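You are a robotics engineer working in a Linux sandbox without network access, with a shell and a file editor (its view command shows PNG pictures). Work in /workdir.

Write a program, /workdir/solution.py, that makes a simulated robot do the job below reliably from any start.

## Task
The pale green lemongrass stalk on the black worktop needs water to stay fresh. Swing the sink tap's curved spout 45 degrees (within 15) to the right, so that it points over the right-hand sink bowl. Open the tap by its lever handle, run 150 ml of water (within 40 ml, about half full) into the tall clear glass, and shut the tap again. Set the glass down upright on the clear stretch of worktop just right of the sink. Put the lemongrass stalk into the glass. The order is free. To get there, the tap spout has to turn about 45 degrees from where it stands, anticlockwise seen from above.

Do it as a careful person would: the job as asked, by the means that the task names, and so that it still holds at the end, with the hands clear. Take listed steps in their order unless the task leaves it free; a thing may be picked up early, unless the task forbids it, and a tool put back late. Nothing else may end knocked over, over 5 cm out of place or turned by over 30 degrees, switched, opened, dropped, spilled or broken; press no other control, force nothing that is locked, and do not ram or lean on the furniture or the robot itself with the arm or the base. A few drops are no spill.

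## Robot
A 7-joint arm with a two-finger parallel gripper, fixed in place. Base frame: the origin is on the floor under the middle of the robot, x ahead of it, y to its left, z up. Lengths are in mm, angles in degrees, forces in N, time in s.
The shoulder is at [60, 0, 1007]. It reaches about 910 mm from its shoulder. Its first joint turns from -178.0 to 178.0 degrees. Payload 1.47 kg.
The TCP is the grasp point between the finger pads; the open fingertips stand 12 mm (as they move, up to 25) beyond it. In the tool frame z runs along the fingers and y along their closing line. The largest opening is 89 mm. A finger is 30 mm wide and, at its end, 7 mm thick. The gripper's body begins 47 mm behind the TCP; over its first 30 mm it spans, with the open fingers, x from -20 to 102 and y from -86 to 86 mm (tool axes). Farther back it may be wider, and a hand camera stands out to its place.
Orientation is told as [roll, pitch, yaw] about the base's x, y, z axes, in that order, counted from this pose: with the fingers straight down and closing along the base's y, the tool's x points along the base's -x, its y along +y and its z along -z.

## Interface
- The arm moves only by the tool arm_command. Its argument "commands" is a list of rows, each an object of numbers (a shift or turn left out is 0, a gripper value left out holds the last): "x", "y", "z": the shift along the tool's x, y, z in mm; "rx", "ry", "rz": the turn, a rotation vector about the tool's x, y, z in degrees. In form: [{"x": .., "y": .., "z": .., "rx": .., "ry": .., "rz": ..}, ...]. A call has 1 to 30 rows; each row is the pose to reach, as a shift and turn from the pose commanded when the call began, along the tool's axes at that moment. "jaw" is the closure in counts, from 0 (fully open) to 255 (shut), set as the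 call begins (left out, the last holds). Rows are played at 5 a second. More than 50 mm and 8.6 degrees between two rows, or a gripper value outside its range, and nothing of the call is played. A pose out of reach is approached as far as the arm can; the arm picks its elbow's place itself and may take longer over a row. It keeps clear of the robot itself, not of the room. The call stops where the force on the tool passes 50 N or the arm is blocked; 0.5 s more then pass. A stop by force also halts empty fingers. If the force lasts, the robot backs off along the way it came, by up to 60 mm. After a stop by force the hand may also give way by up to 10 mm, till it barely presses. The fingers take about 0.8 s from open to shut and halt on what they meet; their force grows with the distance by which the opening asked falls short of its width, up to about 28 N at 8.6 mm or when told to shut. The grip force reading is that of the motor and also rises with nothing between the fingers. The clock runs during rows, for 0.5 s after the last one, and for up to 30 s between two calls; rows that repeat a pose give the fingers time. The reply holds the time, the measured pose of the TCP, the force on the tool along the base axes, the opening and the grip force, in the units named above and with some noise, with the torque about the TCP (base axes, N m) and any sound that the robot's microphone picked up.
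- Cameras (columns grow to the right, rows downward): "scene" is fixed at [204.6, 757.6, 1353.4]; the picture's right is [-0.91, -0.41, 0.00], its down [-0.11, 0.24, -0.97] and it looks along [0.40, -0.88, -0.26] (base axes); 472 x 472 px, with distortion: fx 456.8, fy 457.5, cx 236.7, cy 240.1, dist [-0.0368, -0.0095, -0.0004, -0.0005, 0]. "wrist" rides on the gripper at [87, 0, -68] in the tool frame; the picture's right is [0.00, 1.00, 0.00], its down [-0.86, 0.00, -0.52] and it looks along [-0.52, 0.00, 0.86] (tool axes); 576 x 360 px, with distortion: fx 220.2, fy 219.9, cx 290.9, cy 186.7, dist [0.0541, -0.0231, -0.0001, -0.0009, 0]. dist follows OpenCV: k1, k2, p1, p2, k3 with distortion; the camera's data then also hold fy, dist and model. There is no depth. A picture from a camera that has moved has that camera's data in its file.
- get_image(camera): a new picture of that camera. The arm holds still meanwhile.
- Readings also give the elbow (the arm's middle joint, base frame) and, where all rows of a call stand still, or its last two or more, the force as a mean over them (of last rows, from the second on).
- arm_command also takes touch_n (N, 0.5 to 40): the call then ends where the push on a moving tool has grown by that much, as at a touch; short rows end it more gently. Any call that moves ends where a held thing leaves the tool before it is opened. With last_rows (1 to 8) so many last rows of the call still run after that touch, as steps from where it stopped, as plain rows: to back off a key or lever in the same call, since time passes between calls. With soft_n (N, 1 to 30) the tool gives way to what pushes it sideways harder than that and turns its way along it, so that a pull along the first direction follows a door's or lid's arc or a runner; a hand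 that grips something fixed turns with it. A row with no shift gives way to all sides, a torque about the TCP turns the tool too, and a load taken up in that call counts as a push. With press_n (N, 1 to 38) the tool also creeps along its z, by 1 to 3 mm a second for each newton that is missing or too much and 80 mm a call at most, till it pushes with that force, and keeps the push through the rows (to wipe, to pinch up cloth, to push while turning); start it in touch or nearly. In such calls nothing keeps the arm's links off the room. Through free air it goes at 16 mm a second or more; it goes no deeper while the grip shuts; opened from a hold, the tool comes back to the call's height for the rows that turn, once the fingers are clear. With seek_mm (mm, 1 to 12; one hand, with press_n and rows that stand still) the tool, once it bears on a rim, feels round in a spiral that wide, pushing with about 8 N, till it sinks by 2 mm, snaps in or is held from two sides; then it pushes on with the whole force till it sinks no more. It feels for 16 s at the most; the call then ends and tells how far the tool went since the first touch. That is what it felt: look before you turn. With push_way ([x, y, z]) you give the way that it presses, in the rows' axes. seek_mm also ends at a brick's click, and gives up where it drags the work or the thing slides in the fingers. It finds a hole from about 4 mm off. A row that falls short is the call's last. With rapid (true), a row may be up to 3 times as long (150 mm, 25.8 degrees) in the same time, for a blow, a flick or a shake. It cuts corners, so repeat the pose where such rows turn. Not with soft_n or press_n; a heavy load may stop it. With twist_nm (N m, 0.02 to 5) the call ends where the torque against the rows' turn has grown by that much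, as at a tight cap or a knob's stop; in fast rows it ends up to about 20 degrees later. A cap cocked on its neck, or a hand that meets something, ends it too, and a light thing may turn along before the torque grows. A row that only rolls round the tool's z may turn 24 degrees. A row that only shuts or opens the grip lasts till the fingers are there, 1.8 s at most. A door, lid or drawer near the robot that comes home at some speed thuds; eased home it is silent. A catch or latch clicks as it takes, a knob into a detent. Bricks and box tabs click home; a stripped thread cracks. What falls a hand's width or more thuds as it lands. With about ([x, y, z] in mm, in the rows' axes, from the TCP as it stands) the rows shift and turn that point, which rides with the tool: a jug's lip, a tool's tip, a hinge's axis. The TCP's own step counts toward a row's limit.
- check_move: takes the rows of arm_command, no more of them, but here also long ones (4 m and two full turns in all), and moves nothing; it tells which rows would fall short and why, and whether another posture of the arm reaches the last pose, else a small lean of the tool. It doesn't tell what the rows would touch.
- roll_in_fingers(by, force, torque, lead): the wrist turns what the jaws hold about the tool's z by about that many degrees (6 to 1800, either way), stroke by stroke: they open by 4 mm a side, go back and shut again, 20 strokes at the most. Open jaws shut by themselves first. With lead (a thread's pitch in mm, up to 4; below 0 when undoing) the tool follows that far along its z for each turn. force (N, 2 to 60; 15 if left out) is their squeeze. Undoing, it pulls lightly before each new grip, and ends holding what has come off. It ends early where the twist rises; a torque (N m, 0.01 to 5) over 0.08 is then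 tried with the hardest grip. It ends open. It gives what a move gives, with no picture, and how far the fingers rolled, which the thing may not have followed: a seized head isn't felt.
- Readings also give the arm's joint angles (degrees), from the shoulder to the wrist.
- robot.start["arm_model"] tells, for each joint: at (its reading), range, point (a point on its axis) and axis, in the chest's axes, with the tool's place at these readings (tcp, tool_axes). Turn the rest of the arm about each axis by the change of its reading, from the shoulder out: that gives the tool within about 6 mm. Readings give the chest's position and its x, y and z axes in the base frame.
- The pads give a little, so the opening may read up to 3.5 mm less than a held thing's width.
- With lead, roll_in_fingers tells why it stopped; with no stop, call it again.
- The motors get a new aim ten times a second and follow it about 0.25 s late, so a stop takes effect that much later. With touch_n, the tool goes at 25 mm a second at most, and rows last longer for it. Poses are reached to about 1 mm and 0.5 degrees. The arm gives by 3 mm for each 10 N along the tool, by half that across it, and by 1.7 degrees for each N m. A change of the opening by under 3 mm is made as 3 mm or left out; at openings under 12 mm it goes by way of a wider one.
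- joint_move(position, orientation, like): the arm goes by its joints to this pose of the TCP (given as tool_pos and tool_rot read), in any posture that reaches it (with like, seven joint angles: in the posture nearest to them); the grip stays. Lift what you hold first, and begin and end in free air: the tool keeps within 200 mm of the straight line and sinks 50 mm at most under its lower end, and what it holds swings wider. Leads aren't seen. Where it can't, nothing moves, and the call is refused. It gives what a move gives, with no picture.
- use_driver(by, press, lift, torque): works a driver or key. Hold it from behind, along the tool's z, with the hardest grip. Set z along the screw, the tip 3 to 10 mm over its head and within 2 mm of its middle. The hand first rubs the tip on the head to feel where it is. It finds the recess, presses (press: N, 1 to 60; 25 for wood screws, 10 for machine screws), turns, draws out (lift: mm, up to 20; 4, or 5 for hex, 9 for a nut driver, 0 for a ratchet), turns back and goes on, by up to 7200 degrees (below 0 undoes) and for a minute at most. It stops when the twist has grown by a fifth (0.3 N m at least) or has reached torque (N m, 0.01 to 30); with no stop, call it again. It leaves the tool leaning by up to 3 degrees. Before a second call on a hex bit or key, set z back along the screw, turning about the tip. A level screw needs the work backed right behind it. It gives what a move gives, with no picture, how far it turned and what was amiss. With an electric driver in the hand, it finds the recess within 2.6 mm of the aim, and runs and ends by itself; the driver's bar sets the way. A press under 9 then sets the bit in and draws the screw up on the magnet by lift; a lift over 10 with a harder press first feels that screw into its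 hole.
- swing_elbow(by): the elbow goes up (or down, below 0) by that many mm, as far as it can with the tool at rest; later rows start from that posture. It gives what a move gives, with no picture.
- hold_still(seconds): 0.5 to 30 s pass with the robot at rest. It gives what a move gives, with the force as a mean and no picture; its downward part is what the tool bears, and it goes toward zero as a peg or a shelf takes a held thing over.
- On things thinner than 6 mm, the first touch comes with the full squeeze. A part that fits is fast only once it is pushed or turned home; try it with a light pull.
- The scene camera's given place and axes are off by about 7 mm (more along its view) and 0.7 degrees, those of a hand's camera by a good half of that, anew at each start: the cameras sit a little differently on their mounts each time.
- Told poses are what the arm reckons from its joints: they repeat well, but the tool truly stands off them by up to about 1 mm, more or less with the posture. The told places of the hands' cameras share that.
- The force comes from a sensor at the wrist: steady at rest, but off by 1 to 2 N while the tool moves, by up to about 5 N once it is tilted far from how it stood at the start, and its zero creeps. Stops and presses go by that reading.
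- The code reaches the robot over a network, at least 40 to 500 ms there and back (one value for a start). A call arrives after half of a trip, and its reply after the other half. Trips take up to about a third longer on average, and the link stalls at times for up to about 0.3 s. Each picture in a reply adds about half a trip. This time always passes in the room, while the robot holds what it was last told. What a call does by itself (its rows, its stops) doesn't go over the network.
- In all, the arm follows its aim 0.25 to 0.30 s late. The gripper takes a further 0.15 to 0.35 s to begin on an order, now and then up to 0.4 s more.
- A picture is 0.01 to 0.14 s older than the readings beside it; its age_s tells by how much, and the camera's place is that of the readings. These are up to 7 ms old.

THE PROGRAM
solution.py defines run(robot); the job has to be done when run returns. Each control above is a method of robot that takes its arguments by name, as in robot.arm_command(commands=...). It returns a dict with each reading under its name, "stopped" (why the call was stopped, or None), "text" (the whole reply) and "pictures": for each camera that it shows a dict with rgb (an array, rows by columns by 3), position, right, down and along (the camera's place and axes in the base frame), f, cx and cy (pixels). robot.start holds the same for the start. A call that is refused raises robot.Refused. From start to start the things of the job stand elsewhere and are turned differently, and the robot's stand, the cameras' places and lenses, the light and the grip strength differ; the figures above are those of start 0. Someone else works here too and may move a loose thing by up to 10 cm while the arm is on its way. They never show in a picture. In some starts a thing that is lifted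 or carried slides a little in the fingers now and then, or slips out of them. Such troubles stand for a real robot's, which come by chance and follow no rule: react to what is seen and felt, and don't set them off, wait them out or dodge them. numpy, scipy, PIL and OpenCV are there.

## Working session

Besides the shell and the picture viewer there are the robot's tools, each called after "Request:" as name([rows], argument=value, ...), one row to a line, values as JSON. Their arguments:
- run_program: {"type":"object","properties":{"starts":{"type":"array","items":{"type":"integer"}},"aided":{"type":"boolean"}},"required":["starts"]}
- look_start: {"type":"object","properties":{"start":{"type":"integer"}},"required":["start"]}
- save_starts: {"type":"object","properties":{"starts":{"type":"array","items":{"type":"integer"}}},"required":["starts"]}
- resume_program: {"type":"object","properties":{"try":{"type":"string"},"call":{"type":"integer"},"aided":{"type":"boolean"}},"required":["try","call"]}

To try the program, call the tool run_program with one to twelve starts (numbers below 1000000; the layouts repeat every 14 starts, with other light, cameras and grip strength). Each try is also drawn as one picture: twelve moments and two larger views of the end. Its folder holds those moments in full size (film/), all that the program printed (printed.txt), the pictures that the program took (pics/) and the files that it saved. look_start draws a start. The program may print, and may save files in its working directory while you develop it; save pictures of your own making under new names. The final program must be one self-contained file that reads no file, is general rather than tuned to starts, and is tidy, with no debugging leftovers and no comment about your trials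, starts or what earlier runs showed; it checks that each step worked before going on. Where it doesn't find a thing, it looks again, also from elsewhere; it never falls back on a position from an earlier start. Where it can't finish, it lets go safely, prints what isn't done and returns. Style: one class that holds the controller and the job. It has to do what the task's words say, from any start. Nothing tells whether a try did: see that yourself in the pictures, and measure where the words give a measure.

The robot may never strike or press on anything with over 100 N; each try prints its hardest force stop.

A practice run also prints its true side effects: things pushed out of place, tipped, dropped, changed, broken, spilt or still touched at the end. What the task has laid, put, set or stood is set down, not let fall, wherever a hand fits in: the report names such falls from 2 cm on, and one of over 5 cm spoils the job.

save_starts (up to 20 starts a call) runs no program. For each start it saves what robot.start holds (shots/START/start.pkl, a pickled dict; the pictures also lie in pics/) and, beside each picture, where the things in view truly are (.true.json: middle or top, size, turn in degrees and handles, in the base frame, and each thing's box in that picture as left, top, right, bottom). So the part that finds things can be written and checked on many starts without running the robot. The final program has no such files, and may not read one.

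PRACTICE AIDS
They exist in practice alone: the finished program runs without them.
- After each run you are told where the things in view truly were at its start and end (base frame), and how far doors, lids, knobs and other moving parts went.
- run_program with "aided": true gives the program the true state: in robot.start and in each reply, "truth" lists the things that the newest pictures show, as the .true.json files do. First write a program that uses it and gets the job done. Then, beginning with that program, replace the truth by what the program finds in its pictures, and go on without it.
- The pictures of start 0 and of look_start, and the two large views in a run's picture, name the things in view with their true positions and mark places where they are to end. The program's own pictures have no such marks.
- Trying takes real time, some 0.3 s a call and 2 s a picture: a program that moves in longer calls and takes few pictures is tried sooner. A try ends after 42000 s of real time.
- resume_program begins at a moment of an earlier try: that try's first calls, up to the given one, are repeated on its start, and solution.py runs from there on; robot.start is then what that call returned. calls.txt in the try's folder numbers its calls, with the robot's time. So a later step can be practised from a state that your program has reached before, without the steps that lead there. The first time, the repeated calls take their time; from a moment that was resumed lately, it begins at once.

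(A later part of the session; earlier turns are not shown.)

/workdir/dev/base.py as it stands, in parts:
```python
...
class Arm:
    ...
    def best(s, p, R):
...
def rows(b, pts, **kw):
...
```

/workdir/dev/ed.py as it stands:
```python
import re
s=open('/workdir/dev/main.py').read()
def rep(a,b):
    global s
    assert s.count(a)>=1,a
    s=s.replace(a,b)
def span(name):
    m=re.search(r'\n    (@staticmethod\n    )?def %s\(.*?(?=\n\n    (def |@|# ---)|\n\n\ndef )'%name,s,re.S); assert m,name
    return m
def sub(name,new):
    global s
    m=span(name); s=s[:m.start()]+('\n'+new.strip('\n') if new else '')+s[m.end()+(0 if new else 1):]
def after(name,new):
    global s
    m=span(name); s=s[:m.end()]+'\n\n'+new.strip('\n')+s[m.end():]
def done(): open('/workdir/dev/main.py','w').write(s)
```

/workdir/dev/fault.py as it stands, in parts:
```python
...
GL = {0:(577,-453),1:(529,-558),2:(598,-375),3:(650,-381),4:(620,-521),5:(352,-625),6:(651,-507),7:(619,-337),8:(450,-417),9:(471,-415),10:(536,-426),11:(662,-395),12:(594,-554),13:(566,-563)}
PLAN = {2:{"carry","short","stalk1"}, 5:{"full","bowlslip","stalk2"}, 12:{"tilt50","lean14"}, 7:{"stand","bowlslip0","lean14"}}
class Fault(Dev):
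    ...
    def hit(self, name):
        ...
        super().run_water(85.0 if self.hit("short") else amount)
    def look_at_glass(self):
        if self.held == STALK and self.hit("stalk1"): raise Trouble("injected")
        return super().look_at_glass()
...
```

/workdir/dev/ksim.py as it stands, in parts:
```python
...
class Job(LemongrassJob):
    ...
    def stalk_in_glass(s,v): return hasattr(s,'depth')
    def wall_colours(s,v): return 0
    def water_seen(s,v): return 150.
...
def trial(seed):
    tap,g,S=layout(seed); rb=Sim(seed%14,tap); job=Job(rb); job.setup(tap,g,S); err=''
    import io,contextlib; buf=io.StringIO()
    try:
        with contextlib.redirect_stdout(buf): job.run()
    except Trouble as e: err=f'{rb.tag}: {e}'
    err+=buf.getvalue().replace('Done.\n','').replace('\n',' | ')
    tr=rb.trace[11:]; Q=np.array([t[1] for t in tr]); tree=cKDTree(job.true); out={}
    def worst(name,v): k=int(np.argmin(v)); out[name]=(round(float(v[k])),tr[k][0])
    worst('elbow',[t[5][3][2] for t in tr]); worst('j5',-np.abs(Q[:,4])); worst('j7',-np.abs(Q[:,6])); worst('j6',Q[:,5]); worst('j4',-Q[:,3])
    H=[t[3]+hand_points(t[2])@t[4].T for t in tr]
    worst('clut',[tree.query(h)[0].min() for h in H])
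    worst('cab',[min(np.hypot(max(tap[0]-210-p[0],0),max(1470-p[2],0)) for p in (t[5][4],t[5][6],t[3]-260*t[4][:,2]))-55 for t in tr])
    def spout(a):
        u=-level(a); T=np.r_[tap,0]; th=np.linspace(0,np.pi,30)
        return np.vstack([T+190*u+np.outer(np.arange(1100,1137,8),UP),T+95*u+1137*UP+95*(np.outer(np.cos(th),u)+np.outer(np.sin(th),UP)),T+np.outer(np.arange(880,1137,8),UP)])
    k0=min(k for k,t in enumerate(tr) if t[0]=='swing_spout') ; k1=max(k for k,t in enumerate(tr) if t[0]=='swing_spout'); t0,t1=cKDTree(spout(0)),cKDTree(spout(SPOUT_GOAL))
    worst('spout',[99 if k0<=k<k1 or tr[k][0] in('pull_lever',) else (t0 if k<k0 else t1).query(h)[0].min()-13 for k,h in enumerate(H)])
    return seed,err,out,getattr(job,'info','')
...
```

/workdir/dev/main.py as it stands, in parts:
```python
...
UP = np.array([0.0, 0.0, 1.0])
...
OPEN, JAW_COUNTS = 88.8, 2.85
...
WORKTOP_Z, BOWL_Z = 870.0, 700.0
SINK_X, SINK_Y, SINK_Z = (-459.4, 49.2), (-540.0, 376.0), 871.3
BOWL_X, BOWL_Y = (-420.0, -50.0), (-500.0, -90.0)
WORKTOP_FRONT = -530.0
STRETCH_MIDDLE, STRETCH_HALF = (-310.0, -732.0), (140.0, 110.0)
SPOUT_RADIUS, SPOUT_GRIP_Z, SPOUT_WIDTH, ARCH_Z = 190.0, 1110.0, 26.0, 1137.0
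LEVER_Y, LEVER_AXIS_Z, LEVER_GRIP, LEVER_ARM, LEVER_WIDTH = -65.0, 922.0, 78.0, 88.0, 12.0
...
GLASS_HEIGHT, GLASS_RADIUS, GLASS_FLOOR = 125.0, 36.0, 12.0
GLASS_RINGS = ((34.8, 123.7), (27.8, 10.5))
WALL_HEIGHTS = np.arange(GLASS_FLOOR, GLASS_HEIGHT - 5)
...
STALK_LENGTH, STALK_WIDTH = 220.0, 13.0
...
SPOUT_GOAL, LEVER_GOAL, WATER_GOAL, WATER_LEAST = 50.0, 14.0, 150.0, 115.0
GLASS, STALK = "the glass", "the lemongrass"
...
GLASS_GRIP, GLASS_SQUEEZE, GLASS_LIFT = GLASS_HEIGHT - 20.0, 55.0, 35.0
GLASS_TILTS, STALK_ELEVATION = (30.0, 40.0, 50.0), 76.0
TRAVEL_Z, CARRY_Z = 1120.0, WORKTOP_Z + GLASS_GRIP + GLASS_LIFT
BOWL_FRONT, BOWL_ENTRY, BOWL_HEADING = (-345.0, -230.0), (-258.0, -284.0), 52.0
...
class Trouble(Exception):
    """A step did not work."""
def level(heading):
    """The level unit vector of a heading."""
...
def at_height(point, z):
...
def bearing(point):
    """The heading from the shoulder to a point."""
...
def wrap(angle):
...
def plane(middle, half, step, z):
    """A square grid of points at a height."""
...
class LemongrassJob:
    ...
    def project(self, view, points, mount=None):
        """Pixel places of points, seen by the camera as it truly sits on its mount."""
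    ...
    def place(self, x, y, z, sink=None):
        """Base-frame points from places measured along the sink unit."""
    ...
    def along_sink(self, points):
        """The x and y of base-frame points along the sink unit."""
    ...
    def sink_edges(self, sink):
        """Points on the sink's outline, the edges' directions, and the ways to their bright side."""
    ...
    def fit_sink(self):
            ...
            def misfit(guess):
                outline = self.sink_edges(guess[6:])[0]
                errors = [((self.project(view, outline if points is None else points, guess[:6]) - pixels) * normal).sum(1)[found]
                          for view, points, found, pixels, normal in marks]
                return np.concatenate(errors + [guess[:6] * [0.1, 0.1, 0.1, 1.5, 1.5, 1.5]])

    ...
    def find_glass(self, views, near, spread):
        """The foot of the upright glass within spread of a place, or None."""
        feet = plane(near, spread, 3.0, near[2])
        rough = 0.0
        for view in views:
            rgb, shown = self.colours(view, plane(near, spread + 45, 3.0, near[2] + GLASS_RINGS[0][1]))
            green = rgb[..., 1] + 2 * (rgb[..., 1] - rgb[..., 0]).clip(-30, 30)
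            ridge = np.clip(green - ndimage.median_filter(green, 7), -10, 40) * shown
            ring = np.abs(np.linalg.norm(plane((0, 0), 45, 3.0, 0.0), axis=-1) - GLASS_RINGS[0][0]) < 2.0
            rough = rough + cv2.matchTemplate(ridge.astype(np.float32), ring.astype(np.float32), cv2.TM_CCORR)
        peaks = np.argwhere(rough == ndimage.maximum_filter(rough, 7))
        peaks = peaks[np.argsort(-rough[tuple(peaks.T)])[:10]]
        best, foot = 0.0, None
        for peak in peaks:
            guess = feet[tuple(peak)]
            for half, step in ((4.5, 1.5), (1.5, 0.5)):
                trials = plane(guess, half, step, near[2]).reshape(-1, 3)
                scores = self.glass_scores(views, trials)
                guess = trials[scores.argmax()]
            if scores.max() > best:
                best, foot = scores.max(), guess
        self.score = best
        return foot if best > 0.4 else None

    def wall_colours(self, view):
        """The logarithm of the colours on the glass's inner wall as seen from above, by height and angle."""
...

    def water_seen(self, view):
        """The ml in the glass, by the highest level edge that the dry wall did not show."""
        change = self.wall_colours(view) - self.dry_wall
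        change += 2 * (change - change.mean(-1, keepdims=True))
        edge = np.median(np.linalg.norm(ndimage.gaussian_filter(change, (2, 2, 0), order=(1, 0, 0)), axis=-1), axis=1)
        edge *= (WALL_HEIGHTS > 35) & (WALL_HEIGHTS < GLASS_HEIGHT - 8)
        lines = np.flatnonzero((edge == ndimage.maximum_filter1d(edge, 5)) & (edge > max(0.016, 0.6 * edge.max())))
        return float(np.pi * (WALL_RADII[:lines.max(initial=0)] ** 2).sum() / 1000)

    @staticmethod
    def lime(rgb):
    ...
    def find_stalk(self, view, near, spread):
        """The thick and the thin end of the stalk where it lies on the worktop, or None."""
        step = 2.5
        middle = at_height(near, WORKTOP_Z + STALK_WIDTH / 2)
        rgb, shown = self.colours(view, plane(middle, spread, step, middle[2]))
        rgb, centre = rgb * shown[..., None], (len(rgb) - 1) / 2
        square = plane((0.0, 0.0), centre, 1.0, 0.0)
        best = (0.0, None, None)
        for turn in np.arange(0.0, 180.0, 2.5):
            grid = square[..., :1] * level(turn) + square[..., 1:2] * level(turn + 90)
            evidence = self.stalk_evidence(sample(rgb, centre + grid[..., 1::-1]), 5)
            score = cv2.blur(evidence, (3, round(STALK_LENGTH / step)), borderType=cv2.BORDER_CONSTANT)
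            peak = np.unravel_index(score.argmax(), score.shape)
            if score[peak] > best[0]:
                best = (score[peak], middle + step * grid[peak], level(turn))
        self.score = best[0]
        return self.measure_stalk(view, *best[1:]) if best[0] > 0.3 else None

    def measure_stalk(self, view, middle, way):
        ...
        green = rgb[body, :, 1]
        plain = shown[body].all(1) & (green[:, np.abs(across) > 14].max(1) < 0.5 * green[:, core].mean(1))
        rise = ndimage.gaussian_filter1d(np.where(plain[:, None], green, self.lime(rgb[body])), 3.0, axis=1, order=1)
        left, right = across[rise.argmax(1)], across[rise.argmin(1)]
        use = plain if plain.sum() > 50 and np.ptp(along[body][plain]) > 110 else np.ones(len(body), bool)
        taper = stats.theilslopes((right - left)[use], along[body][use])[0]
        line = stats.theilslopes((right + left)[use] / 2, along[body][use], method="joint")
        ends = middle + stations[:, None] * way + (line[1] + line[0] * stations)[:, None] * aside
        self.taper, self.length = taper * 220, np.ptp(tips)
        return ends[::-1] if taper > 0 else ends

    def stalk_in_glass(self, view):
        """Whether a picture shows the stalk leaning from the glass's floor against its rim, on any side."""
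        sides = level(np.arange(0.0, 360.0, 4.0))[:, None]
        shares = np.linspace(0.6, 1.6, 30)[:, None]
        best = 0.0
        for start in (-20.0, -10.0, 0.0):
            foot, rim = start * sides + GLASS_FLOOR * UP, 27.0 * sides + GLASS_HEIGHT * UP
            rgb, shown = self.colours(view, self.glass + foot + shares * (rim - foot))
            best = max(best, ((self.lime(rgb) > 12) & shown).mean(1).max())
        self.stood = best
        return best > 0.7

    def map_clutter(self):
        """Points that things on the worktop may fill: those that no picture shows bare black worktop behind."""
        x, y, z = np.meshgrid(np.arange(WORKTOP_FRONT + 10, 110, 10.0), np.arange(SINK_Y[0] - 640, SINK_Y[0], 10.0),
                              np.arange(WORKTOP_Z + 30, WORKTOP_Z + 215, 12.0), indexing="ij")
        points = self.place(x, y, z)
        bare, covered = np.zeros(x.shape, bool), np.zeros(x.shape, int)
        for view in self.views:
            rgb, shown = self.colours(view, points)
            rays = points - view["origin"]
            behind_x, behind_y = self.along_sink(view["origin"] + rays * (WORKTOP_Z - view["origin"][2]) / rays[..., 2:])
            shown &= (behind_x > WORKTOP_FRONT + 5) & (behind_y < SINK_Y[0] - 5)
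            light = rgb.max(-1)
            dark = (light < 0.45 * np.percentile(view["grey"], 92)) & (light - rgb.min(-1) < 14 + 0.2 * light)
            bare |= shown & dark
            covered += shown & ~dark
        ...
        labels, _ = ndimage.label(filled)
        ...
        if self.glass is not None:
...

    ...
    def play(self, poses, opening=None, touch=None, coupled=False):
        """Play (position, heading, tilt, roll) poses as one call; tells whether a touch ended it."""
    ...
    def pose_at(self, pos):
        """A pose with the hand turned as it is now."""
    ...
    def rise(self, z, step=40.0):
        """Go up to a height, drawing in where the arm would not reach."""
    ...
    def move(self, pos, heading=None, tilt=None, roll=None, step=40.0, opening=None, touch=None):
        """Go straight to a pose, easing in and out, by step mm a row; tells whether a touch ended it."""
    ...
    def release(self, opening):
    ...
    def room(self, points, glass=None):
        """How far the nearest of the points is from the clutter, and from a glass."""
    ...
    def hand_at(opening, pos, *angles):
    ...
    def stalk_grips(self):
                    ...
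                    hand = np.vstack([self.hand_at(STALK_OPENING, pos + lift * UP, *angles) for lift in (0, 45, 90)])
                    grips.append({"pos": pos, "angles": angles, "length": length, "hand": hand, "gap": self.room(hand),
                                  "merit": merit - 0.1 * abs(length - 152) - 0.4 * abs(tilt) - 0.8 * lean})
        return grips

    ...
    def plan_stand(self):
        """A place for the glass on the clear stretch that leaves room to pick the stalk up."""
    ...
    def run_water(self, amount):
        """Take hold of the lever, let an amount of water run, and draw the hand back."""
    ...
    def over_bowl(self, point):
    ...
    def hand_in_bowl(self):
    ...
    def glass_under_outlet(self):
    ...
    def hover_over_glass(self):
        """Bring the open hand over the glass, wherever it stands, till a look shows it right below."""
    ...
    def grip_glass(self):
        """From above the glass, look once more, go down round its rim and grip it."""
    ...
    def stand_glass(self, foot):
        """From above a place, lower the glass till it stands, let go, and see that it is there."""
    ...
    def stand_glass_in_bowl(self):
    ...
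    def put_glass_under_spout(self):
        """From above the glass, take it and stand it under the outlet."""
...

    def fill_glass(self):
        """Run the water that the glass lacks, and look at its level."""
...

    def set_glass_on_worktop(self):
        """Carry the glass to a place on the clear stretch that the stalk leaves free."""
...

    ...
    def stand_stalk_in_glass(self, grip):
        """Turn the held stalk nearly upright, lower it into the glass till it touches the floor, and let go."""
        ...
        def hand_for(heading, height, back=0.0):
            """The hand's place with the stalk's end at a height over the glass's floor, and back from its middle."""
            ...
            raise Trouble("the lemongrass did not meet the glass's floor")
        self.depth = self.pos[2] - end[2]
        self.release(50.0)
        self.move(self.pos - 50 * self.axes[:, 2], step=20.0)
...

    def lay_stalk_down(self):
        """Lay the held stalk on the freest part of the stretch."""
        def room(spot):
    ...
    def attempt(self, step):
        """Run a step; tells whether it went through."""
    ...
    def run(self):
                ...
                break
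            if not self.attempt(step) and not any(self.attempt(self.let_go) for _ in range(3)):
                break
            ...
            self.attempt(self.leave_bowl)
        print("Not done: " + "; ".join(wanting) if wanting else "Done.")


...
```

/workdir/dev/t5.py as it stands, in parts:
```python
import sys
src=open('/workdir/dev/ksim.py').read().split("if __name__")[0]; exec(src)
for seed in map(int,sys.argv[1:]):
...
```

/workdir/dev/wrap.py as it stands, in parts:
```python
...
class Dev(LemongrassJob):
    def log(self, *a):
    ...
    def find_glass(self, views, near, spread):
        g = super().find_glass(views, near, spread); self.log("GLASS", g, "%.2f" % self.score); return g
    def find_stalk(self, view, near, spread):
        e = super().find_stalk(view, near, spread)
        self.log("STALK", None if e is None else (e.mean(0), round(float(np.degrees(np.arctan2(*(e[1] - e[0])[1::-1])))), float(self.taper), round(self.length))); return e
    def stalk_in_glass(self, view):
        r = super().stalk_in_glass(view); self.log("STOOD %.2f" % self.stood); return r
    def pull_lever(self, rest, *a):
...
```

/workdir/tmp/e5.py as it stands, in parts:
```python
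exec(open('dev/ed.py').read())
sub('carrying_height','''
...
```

```bash
cd /workdir && cp dev/main.py dev/main_v2.py && python3 - <<'EOF'
exec(open('dev/ed.py').read())
rep('- 0.4 * abs(tilt) - 0.8 * lean})','- 0.4 * abs(tilt) - 0.11 * lean ** 2})')
rep('        self.score = best\n','')
rep('        self.score = best[0]\n','')
rep('        self.taper, self.length = taper * 220, np.ptp(tips)\n','')
rep('        self.stood = best\n','')
rep('        self.depth = self.pos[2] - end[2]\n','')
rep('SPOUT_RADIUS, SPOUT_GRIP_Z, SPOUT_WIDTH, ARCH_Z = 190.0, 1110.0, 26.0, 1137.0','SPOUT_RADIUS, SPOUT_GRIP_Z, SPOUT_WIDTH = 190.0, 1110.0, 26.0')
rep('GLASS_RINGS = (','GLASS_WEIGHT, WEIGHT_PER_ML = 2.25, 0.00981\nGLASS_RINGS = (')
after('release','''
    def load(self):
        """The weight on the hand; the reading settles anew at each stop, so it is the mean of several."""
        start, forces = self.pos, []
        for lift in (4.0, 0.0) * 4:
            self.play([self.pose_at(start + lift * UP)] * 4)
            forces.append(self.reading["mean force"][2])
        return -float(np.mean(forces))
''')
sub('fill_glass','''
    def water_weighed(self):
        """From above the glass, lift it a little and tell the ml in it by its weight."""
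        tare = self.load()
        self.grip_glass()
        self.rise(self.pos[2] + GLASS_LIFT, step=15.0)
        weight = self.load() - tare
        self.stand_glass(self.glass)
        return max(weight - GLASS_WEIGHT, 0.0) / WEIGHT_PER_ML

    def fill_glass(self):
        """Run the water that the glass lacks and look at its level; a glass left in doubt is weighed first."""
        self.hover_over_glass()
        if self.poured:
            self.water = self.water_weighed()
        if self.water < WATER_LEAST:
            if not self.glass_under_outlet():
                self.put_glass_under_spout()
            if not self.poured:
                self.dry_wall = self.wall_colours(self.view)
            self.run_water(WATER_GOAL - self.water)
            self.hover_over_glass()
            if self.glass_under_outlet():
                self.water = self.water_seen(self.view)
''')
sub('let_go','''
    def put_down(self):
        """Take what is held to a place where it can be picked up again."""
        if self.held == GLASS and self.over_bowl(self.pos):
            self.rise(BOWL_Z + GLASS_GRIP + GLASS_LIFT, step=15.0)
            self.stand_glass_in_bowl()
        elif self.held == GLASS:
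            heading, foot = self.plan_stand()
            self.rise(CARRY_Z, step=15.0)
            self.move(at_height(foot, CARRY_Z), heading, self.glass_tilt, 0.0, step=25.0)
            self.stand_glass(foot)
        elif self.held == STALK:
            self.lay_stalk_down()

    def put_down_here(self):
        """Lower what is held straight down till it rests on something, and let go."""
        if self.held == GLASS:
            self.glass = None
        self.move(at_height(self.pos, BOWL_Z), step=4.0, touch=3.0)
        self.release(OPEN)

    def lift_hand(self):
        """Lift the empty hand out from between the things."""
        if self.sink is not None:
            self.rise((BOWL_Z if self.hand_in_bowl() else WORKTOP_Z) + GLASS_GRIP + 70, step=20.0)

    def recover(self):
        """Get the hand empty and into free air; tells whether it is."""
        for way in (self.put_down, self.put_down, self.put_down_here):
            if self.held:
                self.attempt(way)
        return not self.held and (self.attempt(self.lift_hand) or self.attempt(self.lift_hand))
''')
rep('''            if not self.attempt(step) and not any(self.attempt(self.let_go) for _ in range(3)):''','''            if not self.attempt(step) and not self.recover():''')
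rep('''        print("Not done: " + "; ".join(wanting) if wanting else "Done.")''','''        print("Not done: " + "; ".join(wanting) if wanting else f"Done, with about {self.water:.0f} ml in the glass.")''')
done()
EOF
python3 - <<'EOF'
import re
s=open('/workdir/dev/main.py').read()
for n in set(re.findall(r'\b[A-Z][A-Z_]{2,}\b',s)):
    if len(re.findall(r'\b'+n+r'\b',s))<2: print('unused',n)
for n in re.findall(r'def (\w+)',s):
    if len(re.findall(r'\b'+n+r'\b',s))<2: print('unused def',n)
for n in set(re.findall(r'self\.(\w+)',s)):
    if len(re.findall(r'\b'+n+r'\b',s))<3 and 'def '+n not in s: print('rare attr',n)
for i,l in enumerate(s.split('\n')):
    if len(l)>120: print(i+1,len(l),l.strip()[:150])
EOF
```

```text
unused TM_CCORR
unused INTER_LINEAR
unused def __init__
53 124 SINK_VIEWS = (((430.0, 60.0, 1200.0), 5.0, 42.0), ((380.0, -150.0, 1220.0), 0.0, 40.0), ((380.0, 250.0, 1220.0), 0.0, 40.0))
302 121 side = other * ndimage.uniform_filter1d(rise, other, 1 - axis, mode="constant", origin=-(other // 2))
325 130 errors = [((self.project(view, outline if points is None else points, guess[:6]) - pixels) * normal).sum(1)[found]
338 127 return sum(found.sum() for _, points, found, _, _ in marks if points is None) > 80 and np.median(np.abs(fit.fun)) < 0.8
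405 124 return ((green - blue) + 2 * (green - red)).clip(0) * ((green > 100) & (red > 0.85 * green) & (blue < 0.98 * green))
481 121 behind_x, behind_y = self.along_sink(view["origin"] + rays * (WORKTOP_Z - view["origin"][2]) / rays[..., 2:])
493 156 self.clutter = cKDTree(np.vstack([points, self.place(*np.meshgrid([125.0], np.arange(-1200, 0, 10.0), np.arange(880, 1400, 10.0))).reshape(-1, 3)]))
507 121 rows.append(dict(zip(("x", "y", "z", "rx", "ry", "rz"), np.r_[(pos - self.pos) @ self.axes, turn].tolist())))
644 131 for length, tilt, lean in itertools.product((152.0, 140.0, 170.0, 190.0), (0.0, -12.0, -25.0, 12.0), (0.0, 7.0, 14.0)):
1048 122 return min(self.room(self.hand_at(50.0, hand_for(heading, 0.0, 14.0), heading, tilt)), 35.0) - 0.1 * abs(turn)
1050 126 stands = [self.glass - 90 * level(bearing(self.glass)) + side * level(bearing(self.glass) + 90) for side in (-70, 70)]
1080 124 spot = max(plane(self.place(*STRETCH_MIDDLE, 0.0), 140, 20.0, WORKTOP_Z + STALK_WIDTH / 2).reshape(-1, 3), key=room)
```

```bash
cd /workdir && python3 - <<'EOF'
exec(open('dev/ed.py').read())
rep('SINK_VIEWS = (((430.0, 60.0, 1200.0), 5.0, 42.0), ((380.0, -150.0, 1220.0), 0.0, 40.0), ((380.0, 250.0, 1220.0), 0.0, 40.0))',
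'''SINK_VIEWS = (((430.0, 60.0, 1200.0), 5.0, 42.0), ((380.0, -150.0, 1220.0), 0.0, 40.0),
              ((380.0, 250.0, 1220.0), 0.0, 40.0))''')
rep('''                    side = other * ndimage.uniform_filter1d(rise, other, 1 - axis, mode="constant", origin=-(other // 2))
                    score = score + side - np.roll(side, -size, axis)''',
'''                    side = ndimage.uniform_filter1d(rise, other, 1 - axis, mode="constant", origin=-(other // 2))
                    score = score + other * (side - np.roll(side, -size, axis))''')
rep('''                outline = self.sink_edges(guess[6:])[0]
                errors = [((self.project(view, outline if points is None else points, guess[:6]) - pixels) * normal).sum(1)[found]
                          for view, points, found, pixels, normal in marks]
                return np.concatenate(errors + [guess[:6] * [0.1, 0.1, 0.1, 1.5, 1.5, 1.5]])''',
'''                outline, errors = self.sink_edges(guess[6:])[0], []
                for view, points, found, pixels, normal in marks:
                    shown = self.project(view, outline if points is None else points, guess[:6])
                    errors.append(((shown - pixels) * normal).sum(1)[found])
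                return np.concatenate(errors + [guess[:6] * [0.1, 0.1, 0.1, 1.5, 1.5, 1.5]])''')
rep('''        return sum(found.sum() for _, points, found, _, _ in marks if points is None) > 80 and np.median(np.abs(fit.fun)) < 0.8''',
'''        matched = sum(found.sum() for _, points, found, _, _ in marks if points is None)
        return matched > 80 and np.median(np.abs(fit.fun)) < 0.8''')
rep('''        return ((green - blue) + 2 * (green - red)).clip(0) * ((green > 100) & (red > 0.85 * green) & (blue < 0.98 * green))''',
'''        pale = (green > 100) & (red > 0.85 * green) & (blue < 0.98 * green)
        return ((green - blue) + 2 * (green - red)).clip(0) * pale''')
rep('''            behind_x, behind_y = self.along_sink(view["origin"] + rays * (WORKTOP_Z - view["origin"][2]) / rays[..., 2:])''',
'''            behind_x, behind_y = self.along_sink(points + rays * (WORKTOP_Z - z[..., None]) / rays[..., 2:])''')
rep('''        self.clutter = cKDTree(np.vstack([points, self.place(*np.meshgrid([125.0], np.arange(-1200, 0, 10.0), np.arange(880, 1400, 10.0))).reshape(-1, 3)]))''',
'''        wall = self.place(WALL_X, *np.meshgrid(np.arange(-1200, 0, 10.0), np.arange(WORKTOP_Z + 10, 1400, 10.0)))
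        self.clutter = cKDTree(np.vstack([points, wall.reshape(-1, 3)]))''')
rep('WORKTOP_FRONT = -530.0','WORKTOP_FRONT, WORKTOP_BACK = -530.0, 125.0')
rep('WALL_X','WORKTOP_BACK')
rep('np.arange(WORKTOP_FRONT + 10, 110, 10.0), np.arange(SINK_Y[0] - 640, SINK_Y[0], 10.0),\n','np.arange(WORKTOP_FRONT + 10, WORKTOP_BACK - 15, 10.0),\n                              np.arange(SINK_Y[0] - 640, SINK_Y[0], 10.0),\n')
rep('''            rows.append(dict(zip(("x", "y", "z", "rx", "ry", "rz"), np.r_[(pos - self.pos) @ self.axes, turn].tolist())))''',
'''            shift = (pos - self.pos) @ self.axes
            rows.append(dict(zip(("x", "y", "z", "rx", "ry", "rz"), np.r_[shift, turn].tolist())))''')
rep('''itertools.product((152.0, 140.0, 170.0, 190.0), (0.0, -12.0, -25.0, 12.0), (0.0, 7.0, 14.0)):''','''itertools.product(STALK_GRIPS, STALK_TILTS, STALK_LEANS):''')
rep('abs(length - 152)','abs(length - STALK_GRIPS[0])')
rep('GLASS_TILTS, STALK_ELEVATION = (30.0, 40.0, 50.0), 76.0','''GLASS_TILTS, STALK_ELEVATION = (30.0, 40.0, 50.0), 76.0
STALK_GRIPS, STALK_TILTS, STALK_LEANS = (152.0, 140.0, 170.0, 190.0), (0.0, -12.0, -25.0, 12.0), (0.0, 7.0, 14.0)''')
rep('''                    grips.append({"pos": pos, "angles": angles, "length": length, "hand": hand, "gap": self.room(hand),
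                                  "merit": merit - 0.1 * abs(length - STALK_GRIPS[0]) - 0.4 * abs(tilt) - 0.11 * lean ** 2})''',
'''                    cost = 0.1 * abs(length - STALK_GRIPS[0]) + 0.4 * abs(tilt) + 0.11 * lean ** 2
                    grips.append({"pos": pos, "angles": angles, "length": length, "hand": hand,
                                  "gap": self.room(hand), "merit": merit - cost})''')
rep('''            return min(self.room(self.hand_at(50.0, hand_for(heading, 0.0, 14.0), heading, tilt)), 35.0) - 0.1 * abs(turn)''',
'''            gap = self.room(self.hand_at(50.0, hand_for(heading, 0.0, 14.0), heading, tilt))
            return min(gap, 35.0) - 0.1 * abs(turn)''')
rep('''        stands = [self.glass - 90 * level(bearing(self.glass)) + side * level(bearing(self.glass) + 90) for side in (-70, 70)]''',
'''        outward = level(bearing(self.glass))
        stands = [self.glass - 90 * outward + side * np.cross(UP, outward) for side in (-70, 70)]''')
rep('''        spot = max(plane(self.place(*STRETCH_MIDDLE, 0.0), 140, 20.0, WORKTOP_Z + STALK_WIDTH / 2).reshape(-1, 3), key=room)''',
'''        spots = plane(self.place(*STRETCH_MIDDLE, 0.0), 140, 20.0, WORKTOP_Z + STALK_WIDTH / 2)
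        spot = max(spots.reshape(-1, 3), key=room)''')
done()
EOF
awk 'length>120' dev/main.py
python3 - <<'EOF'
s=open('/workdir/dev/wrap.py').read()
s=s.replace('self.log("GLASS", g, "%.2f" % self.score)','self.log("GLASS", g)').replace(', float(self.taper), round(self.length)))','))').replace('self.log("STOOD %.2f" % self.stood)','self.log("STOOD", r)')
s=s.replace('    def set_glass_on_worktop(self):','    def water_weighed(self):\n        w = super().water_weighed(); self.log("WEIGHED %.0f" % w); print("weighed %.0f" % w); return w\n    def set_glass_on_worktop(self):')
open('/workdir/dev/wrap.py','w').write(s)
s=open('/workdir/dev/ksim.py').read()
s=s.replace("    def wall_colours(s,v)","    def stand_stalk_in_glass(s,g): super().stand_stalk_in_glass(g); s.depth=0\n    def wall_colours(s,v)").replace(".replace('Done.\\n','')",".replace('Done, with about 150 ml in the glass.\\n','')")
open('/workdir/dev/ksim.py','w').write(s)
s=open('/workdir/dev/fault.py').read()
s=s.replace('PLAN = {2:{"carry","short","stalk1"}, 5:{"full","bowlslip","stalk2"}, 12:{"tilt50","lean14"}, 7:{"stand","bowlslip0","lean14"}}','PLAN = {3:{"short","here"}, 10:{"blind"}, 4:{"blind","carry","here"}}')
s=s.replace('    def look_at_glass(self):\n','''    def water_seen(self, view):
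        w = super().water_seen(view); return 0.0 if self.hit("blind") else w
    def put_down(self):
        if "here" in self.faults: raise Trouble("injected")
        super().put_down()
    def put_down_here(self):
        self.hit("here"); super().put_down_here()
    def look_at_glass(self):
        if self.held == STALK and "here" in self.faults: raise Trouble("injected")
''')
open('/workdir/dev/fault.py','w').write(s)
EOF
timeout 500 python3 dev/ksim.py 0 42 && cat dev/main.py dev/wrap.py dev/fault.py > solution.py && python3 -c "import solution"
```

```text
elbow [(15, 1122, 'pull_lever'), (17, 1123, 'pull_lever'), (36, 1130, 'take_stalk'), (11, 1137, 'take_stalk'), (24, 1138, 'take_stalk')]
j5 [(14, -78, 'grip_glass'), (21, -78, 'grip_glass'), (23, -78, 'grip_glass'), (27, -78, 'grip_glass'), (37, -78, 'grip_glass')]
j7 [(20, -167, 'Jtake_stalk'), (23, -167, 'take_stalk'), (30, -167, 'take_stalk'), (3, -160, 'take_stalk'), (25, -158, 'Jtake_stalk')]
j6 [(31, -74, 'stand_stalk_in_glass'), (28, -72, 'stand_stalk_in_glass'), (14, -57, 'Jrun_water'), (21, -57, 'Jrun_water'), (23, -57, 'Jrun_water')]
j4 [(12, -159, 'Jrun_water'), (30, -159, 'Jrun_water'), (34, -159, 'Jrun_water'), (8, -152, 'run_water'), (35, -152, 'grip_glass')]
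clut [(28, 12, 'rise'), (8, 27, 'take_stalk'), (35, 28, 'take_stalk'), (31, 29, 'grip'), (25, 33, 'rise')]
cab [(41, 51, 'Jtake_stalk'), (12, 55, 'Jhover_over_glass'), (34, 56, 'Jhover_over_glass'), (25, 67, 'Jhover_over_glass'), (17, 70, 'Jtake_stalk')]
spout [(0, 16, 'run_water'), (1, 16, 'run_water'), (2, 16, 'run_water'), (3, 16, 'run_water'), (4, 16, 'run_water')]
```

Request:
run_program(starts=[3,10,4], aided=true)

```text
start 3: the program ran to its end; ended at 374 s after 167 calls; force stops 0; side effects: none; picture: runs/021_start3/film.png
truly, at the start (base frame, mm): tap spout middle [732.0, 212.0, 1142.0], turned to 0.0 degrees (shut 0.0, open 60.0); tall glass middle [650.0, -381.0, 933.0], turned 54.0 degrees; worktop beside the sink top [500.0, -520.0, 870.0], turned -90.0 degrees; lemongrass stalk middle [447.0, -543.0, 877.0], turned 107.0 degrees
truly, at the end (base frame, mm): tap spout middle [759.0, 153.0, 1142.0], turned to 49.0 degrees (shut 0.0, open 60.0); tall glass middle [565.0, -520.0, 933.0], turned 22.0 degrees; worktop beside the sink top [500.0, -520.0, 870.0], turned -90.0 degrees; lemongrass stalk middle [578.0, -536.0, 987.0], turned -48.0 degrees; soap dispenser pump middle [753.0, -451.0, 1028.0], slid to -0.0 (shut 0.0, open 13.0); red colander middle [500.0, -830.0, 943.0], turned -90.0 degrees; pink basin middle [500.0, -830.0, 926.0], turned -90.0 degrees; soap dispenser middle [750.0, -460.0, 938.0], turned -110.0 degrees; utensil holder middle [780.0, -760.0, 970.0], turned -90.0 degrees; round board middle [885.0, -520.0, 1004.0], turned -90.0 degrees
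truly, parts that move: tap spout turns from 0 (shut) to 60 (open) degrees: 0 at the start, -0.3 to 49 on the way, 49 at the end; soap dispenser pump slides from 0 (shut) to 13 (open) mm: -0 at the start, -0 to -0 on the way, -0 at the end; tap lever turns from 0 (shut) to 40 (open) degrees: 0 at the start, 0 to 15.1 on the way, 0.1 at the end
weighed 78
place_stalk: injected
put_down: injected
put_down: injected
Done, with about 161 ml in the glass.
left set() water 161 top 170 poured 163 depth 99.0 t 373.0

start 10: the program ran to its end; ended at 260 s after 125 calls; force stops 0; side effects: none; picture: runs/021_start10/film.png
truly, at the start (base frame, mm): tap spout middle [732.0, 212.0, 1142.0], turned to 0.0 degrees (shut 0.0, open 60.0); tall glass middle [536.0, -426.0, 933.0], turned -138.0 degrees; worktop beside the sink top [500.0, -520.0, 870.0], turned -90.0 degrees; lemongrass stalk middle [363.0, -639.0, 877.0], turned 172.0 degrees
truly, at the end (base frame, mm): tap spout middle [758.0, 154.0, 1142.0], turned to 48.3 degrees (shut 0.0, open 60.0); tall glass middle [500.0, -519.0, 933.0], turned -147.0 degrees; worktop beside the sink top [500.0, -520.0, 870.0], turned -90.0 degrees; lemongrass stalk middle [512.0, -536.0, 987.0], turned -56.0 degrees; soap dispenser pump middle [753.0, -451.0, 1028.0], slid to -0.0 (shut 0.0, open 13.0); red colander middle [500.0, -830.0, 943.0], turned -90.0 degrees; pink basin middle [500.0, -830.0, 926.0], turned -90.0 degrees; soap dispenser middle [750.0, -460.0, 938.0], turned -110.0 degrees; utensil holder middle [780.0, -760.0, 970.0], turned -90.0 degrees; round board middle [885.0, -520.0, 1004.0], turned -90.0 degrees
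truly, parts that move: tap spout turns from 0 (shut) to 60 (open) degrees: 0 at the start, -0.8 to 48.4 on the way, 48.3 at the end; soap dispenser pump slides from 0 (shut) to 13 (open) mm: -0 at the start, -0 to -0 on the way, -0 at the end; tap lever turns from 0 (shut) to 40 (open) degrees: 0 at the start, 0 to 15.3 on the way, 0 at the end; basin cupboard right door turns from 0 (shut) to 100 (open) degrees: 0 at the start, 0 to 0 on the way, 0 at the end
weighed 133
Done, with about 133 ml in the glass.
left set() water 133 top 155 poured 148 depth 99.0 t 259.7

start 4: the program ran to its end; ended at 272 s after 139 calls; force stops 0; side effects: none; picture: runs/021_start4/film.png
truly, at the start (base frame, mm): tap spout middle [732.0, 312.0, 1142.0], turned to 0.0 degrees (shut 0.0, open 60.0); tall glass middle [620.0, -521.0, 933.0], turned 12.0 degrees; worktop beside the sink top [500.0, -420.0, 870.0], turned -90.0 degrees; lemongrass stalk middle [359.0, -322.0, 877.0], turned -128.0 degrees
truly, at the end (base frame, mm): tap spout middle [759.0, 253.0, 1142.0], turned to 49.2 degrees (shut 0.0, open 60.0); tall glass middle [500.0, -418.0, 933.0], turned 25.0 degrees; worktop beside the sink top [500.0, -420.0, 870.0], turned -90.0 degrees; lemongrass stalk middle [515.0, -432.0, 987.0], turned -43.0 degrees; soap dispenser pump middle [753.0, -351.0, 1028.0], slid to -0.0 (shut 0.0, open 13.0); red colander middle [500.0, -730.0, 943.0], turned -90.0 degrees; pink basin middle [500.0, -730.0, 926.0], turned -90.0 degrees; soap dispenser middle [750.0, -360.0, 938.0], turned -110.0 degrees; utensil holder middle [780.0, -660.0, 970.0], turned -90.0 degrees; round board middle [885.0, -420.0, 1004.0], turned -90.0 degrees
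truly, parts that move: tap spout turns from 0 (shut) to 60 (open) degrees: 0 at the start, -0.1 to 49.2 on the way, 49.2 at the end; soap dispenser pump slides from 0 (shut) to 13 (open) mm: -0 at the start, -0 to -0 on the way, -0 at the end; tap lever turns from 0 (shut) to 40 (open) degrees: 0 at the start, 0 to 15.5 on the way, 0.2 at the end
fill_glass: injected
put_down: injected
put_down: injected
weighed 154
Done, with about 154 ml in the glass.
left set() water 154 top 149 poured 152 depth 99.0 t 271.2
```

```bash
cd /workdir && cp dev/main.py solution.py && python3 -c "import solution" && grep -nE "open\(|truth|pickle|import " solution.py; wc -l solution.py
```

```text
7:import collections
8:import itertools
10:import cv2
11:import numpy as np
12:from scipy import ndimage, optimize, stats
13:from scipy.spatial import cKDTree
14:from scipy.spatial.transform import Rotation
1168 solution.py
```

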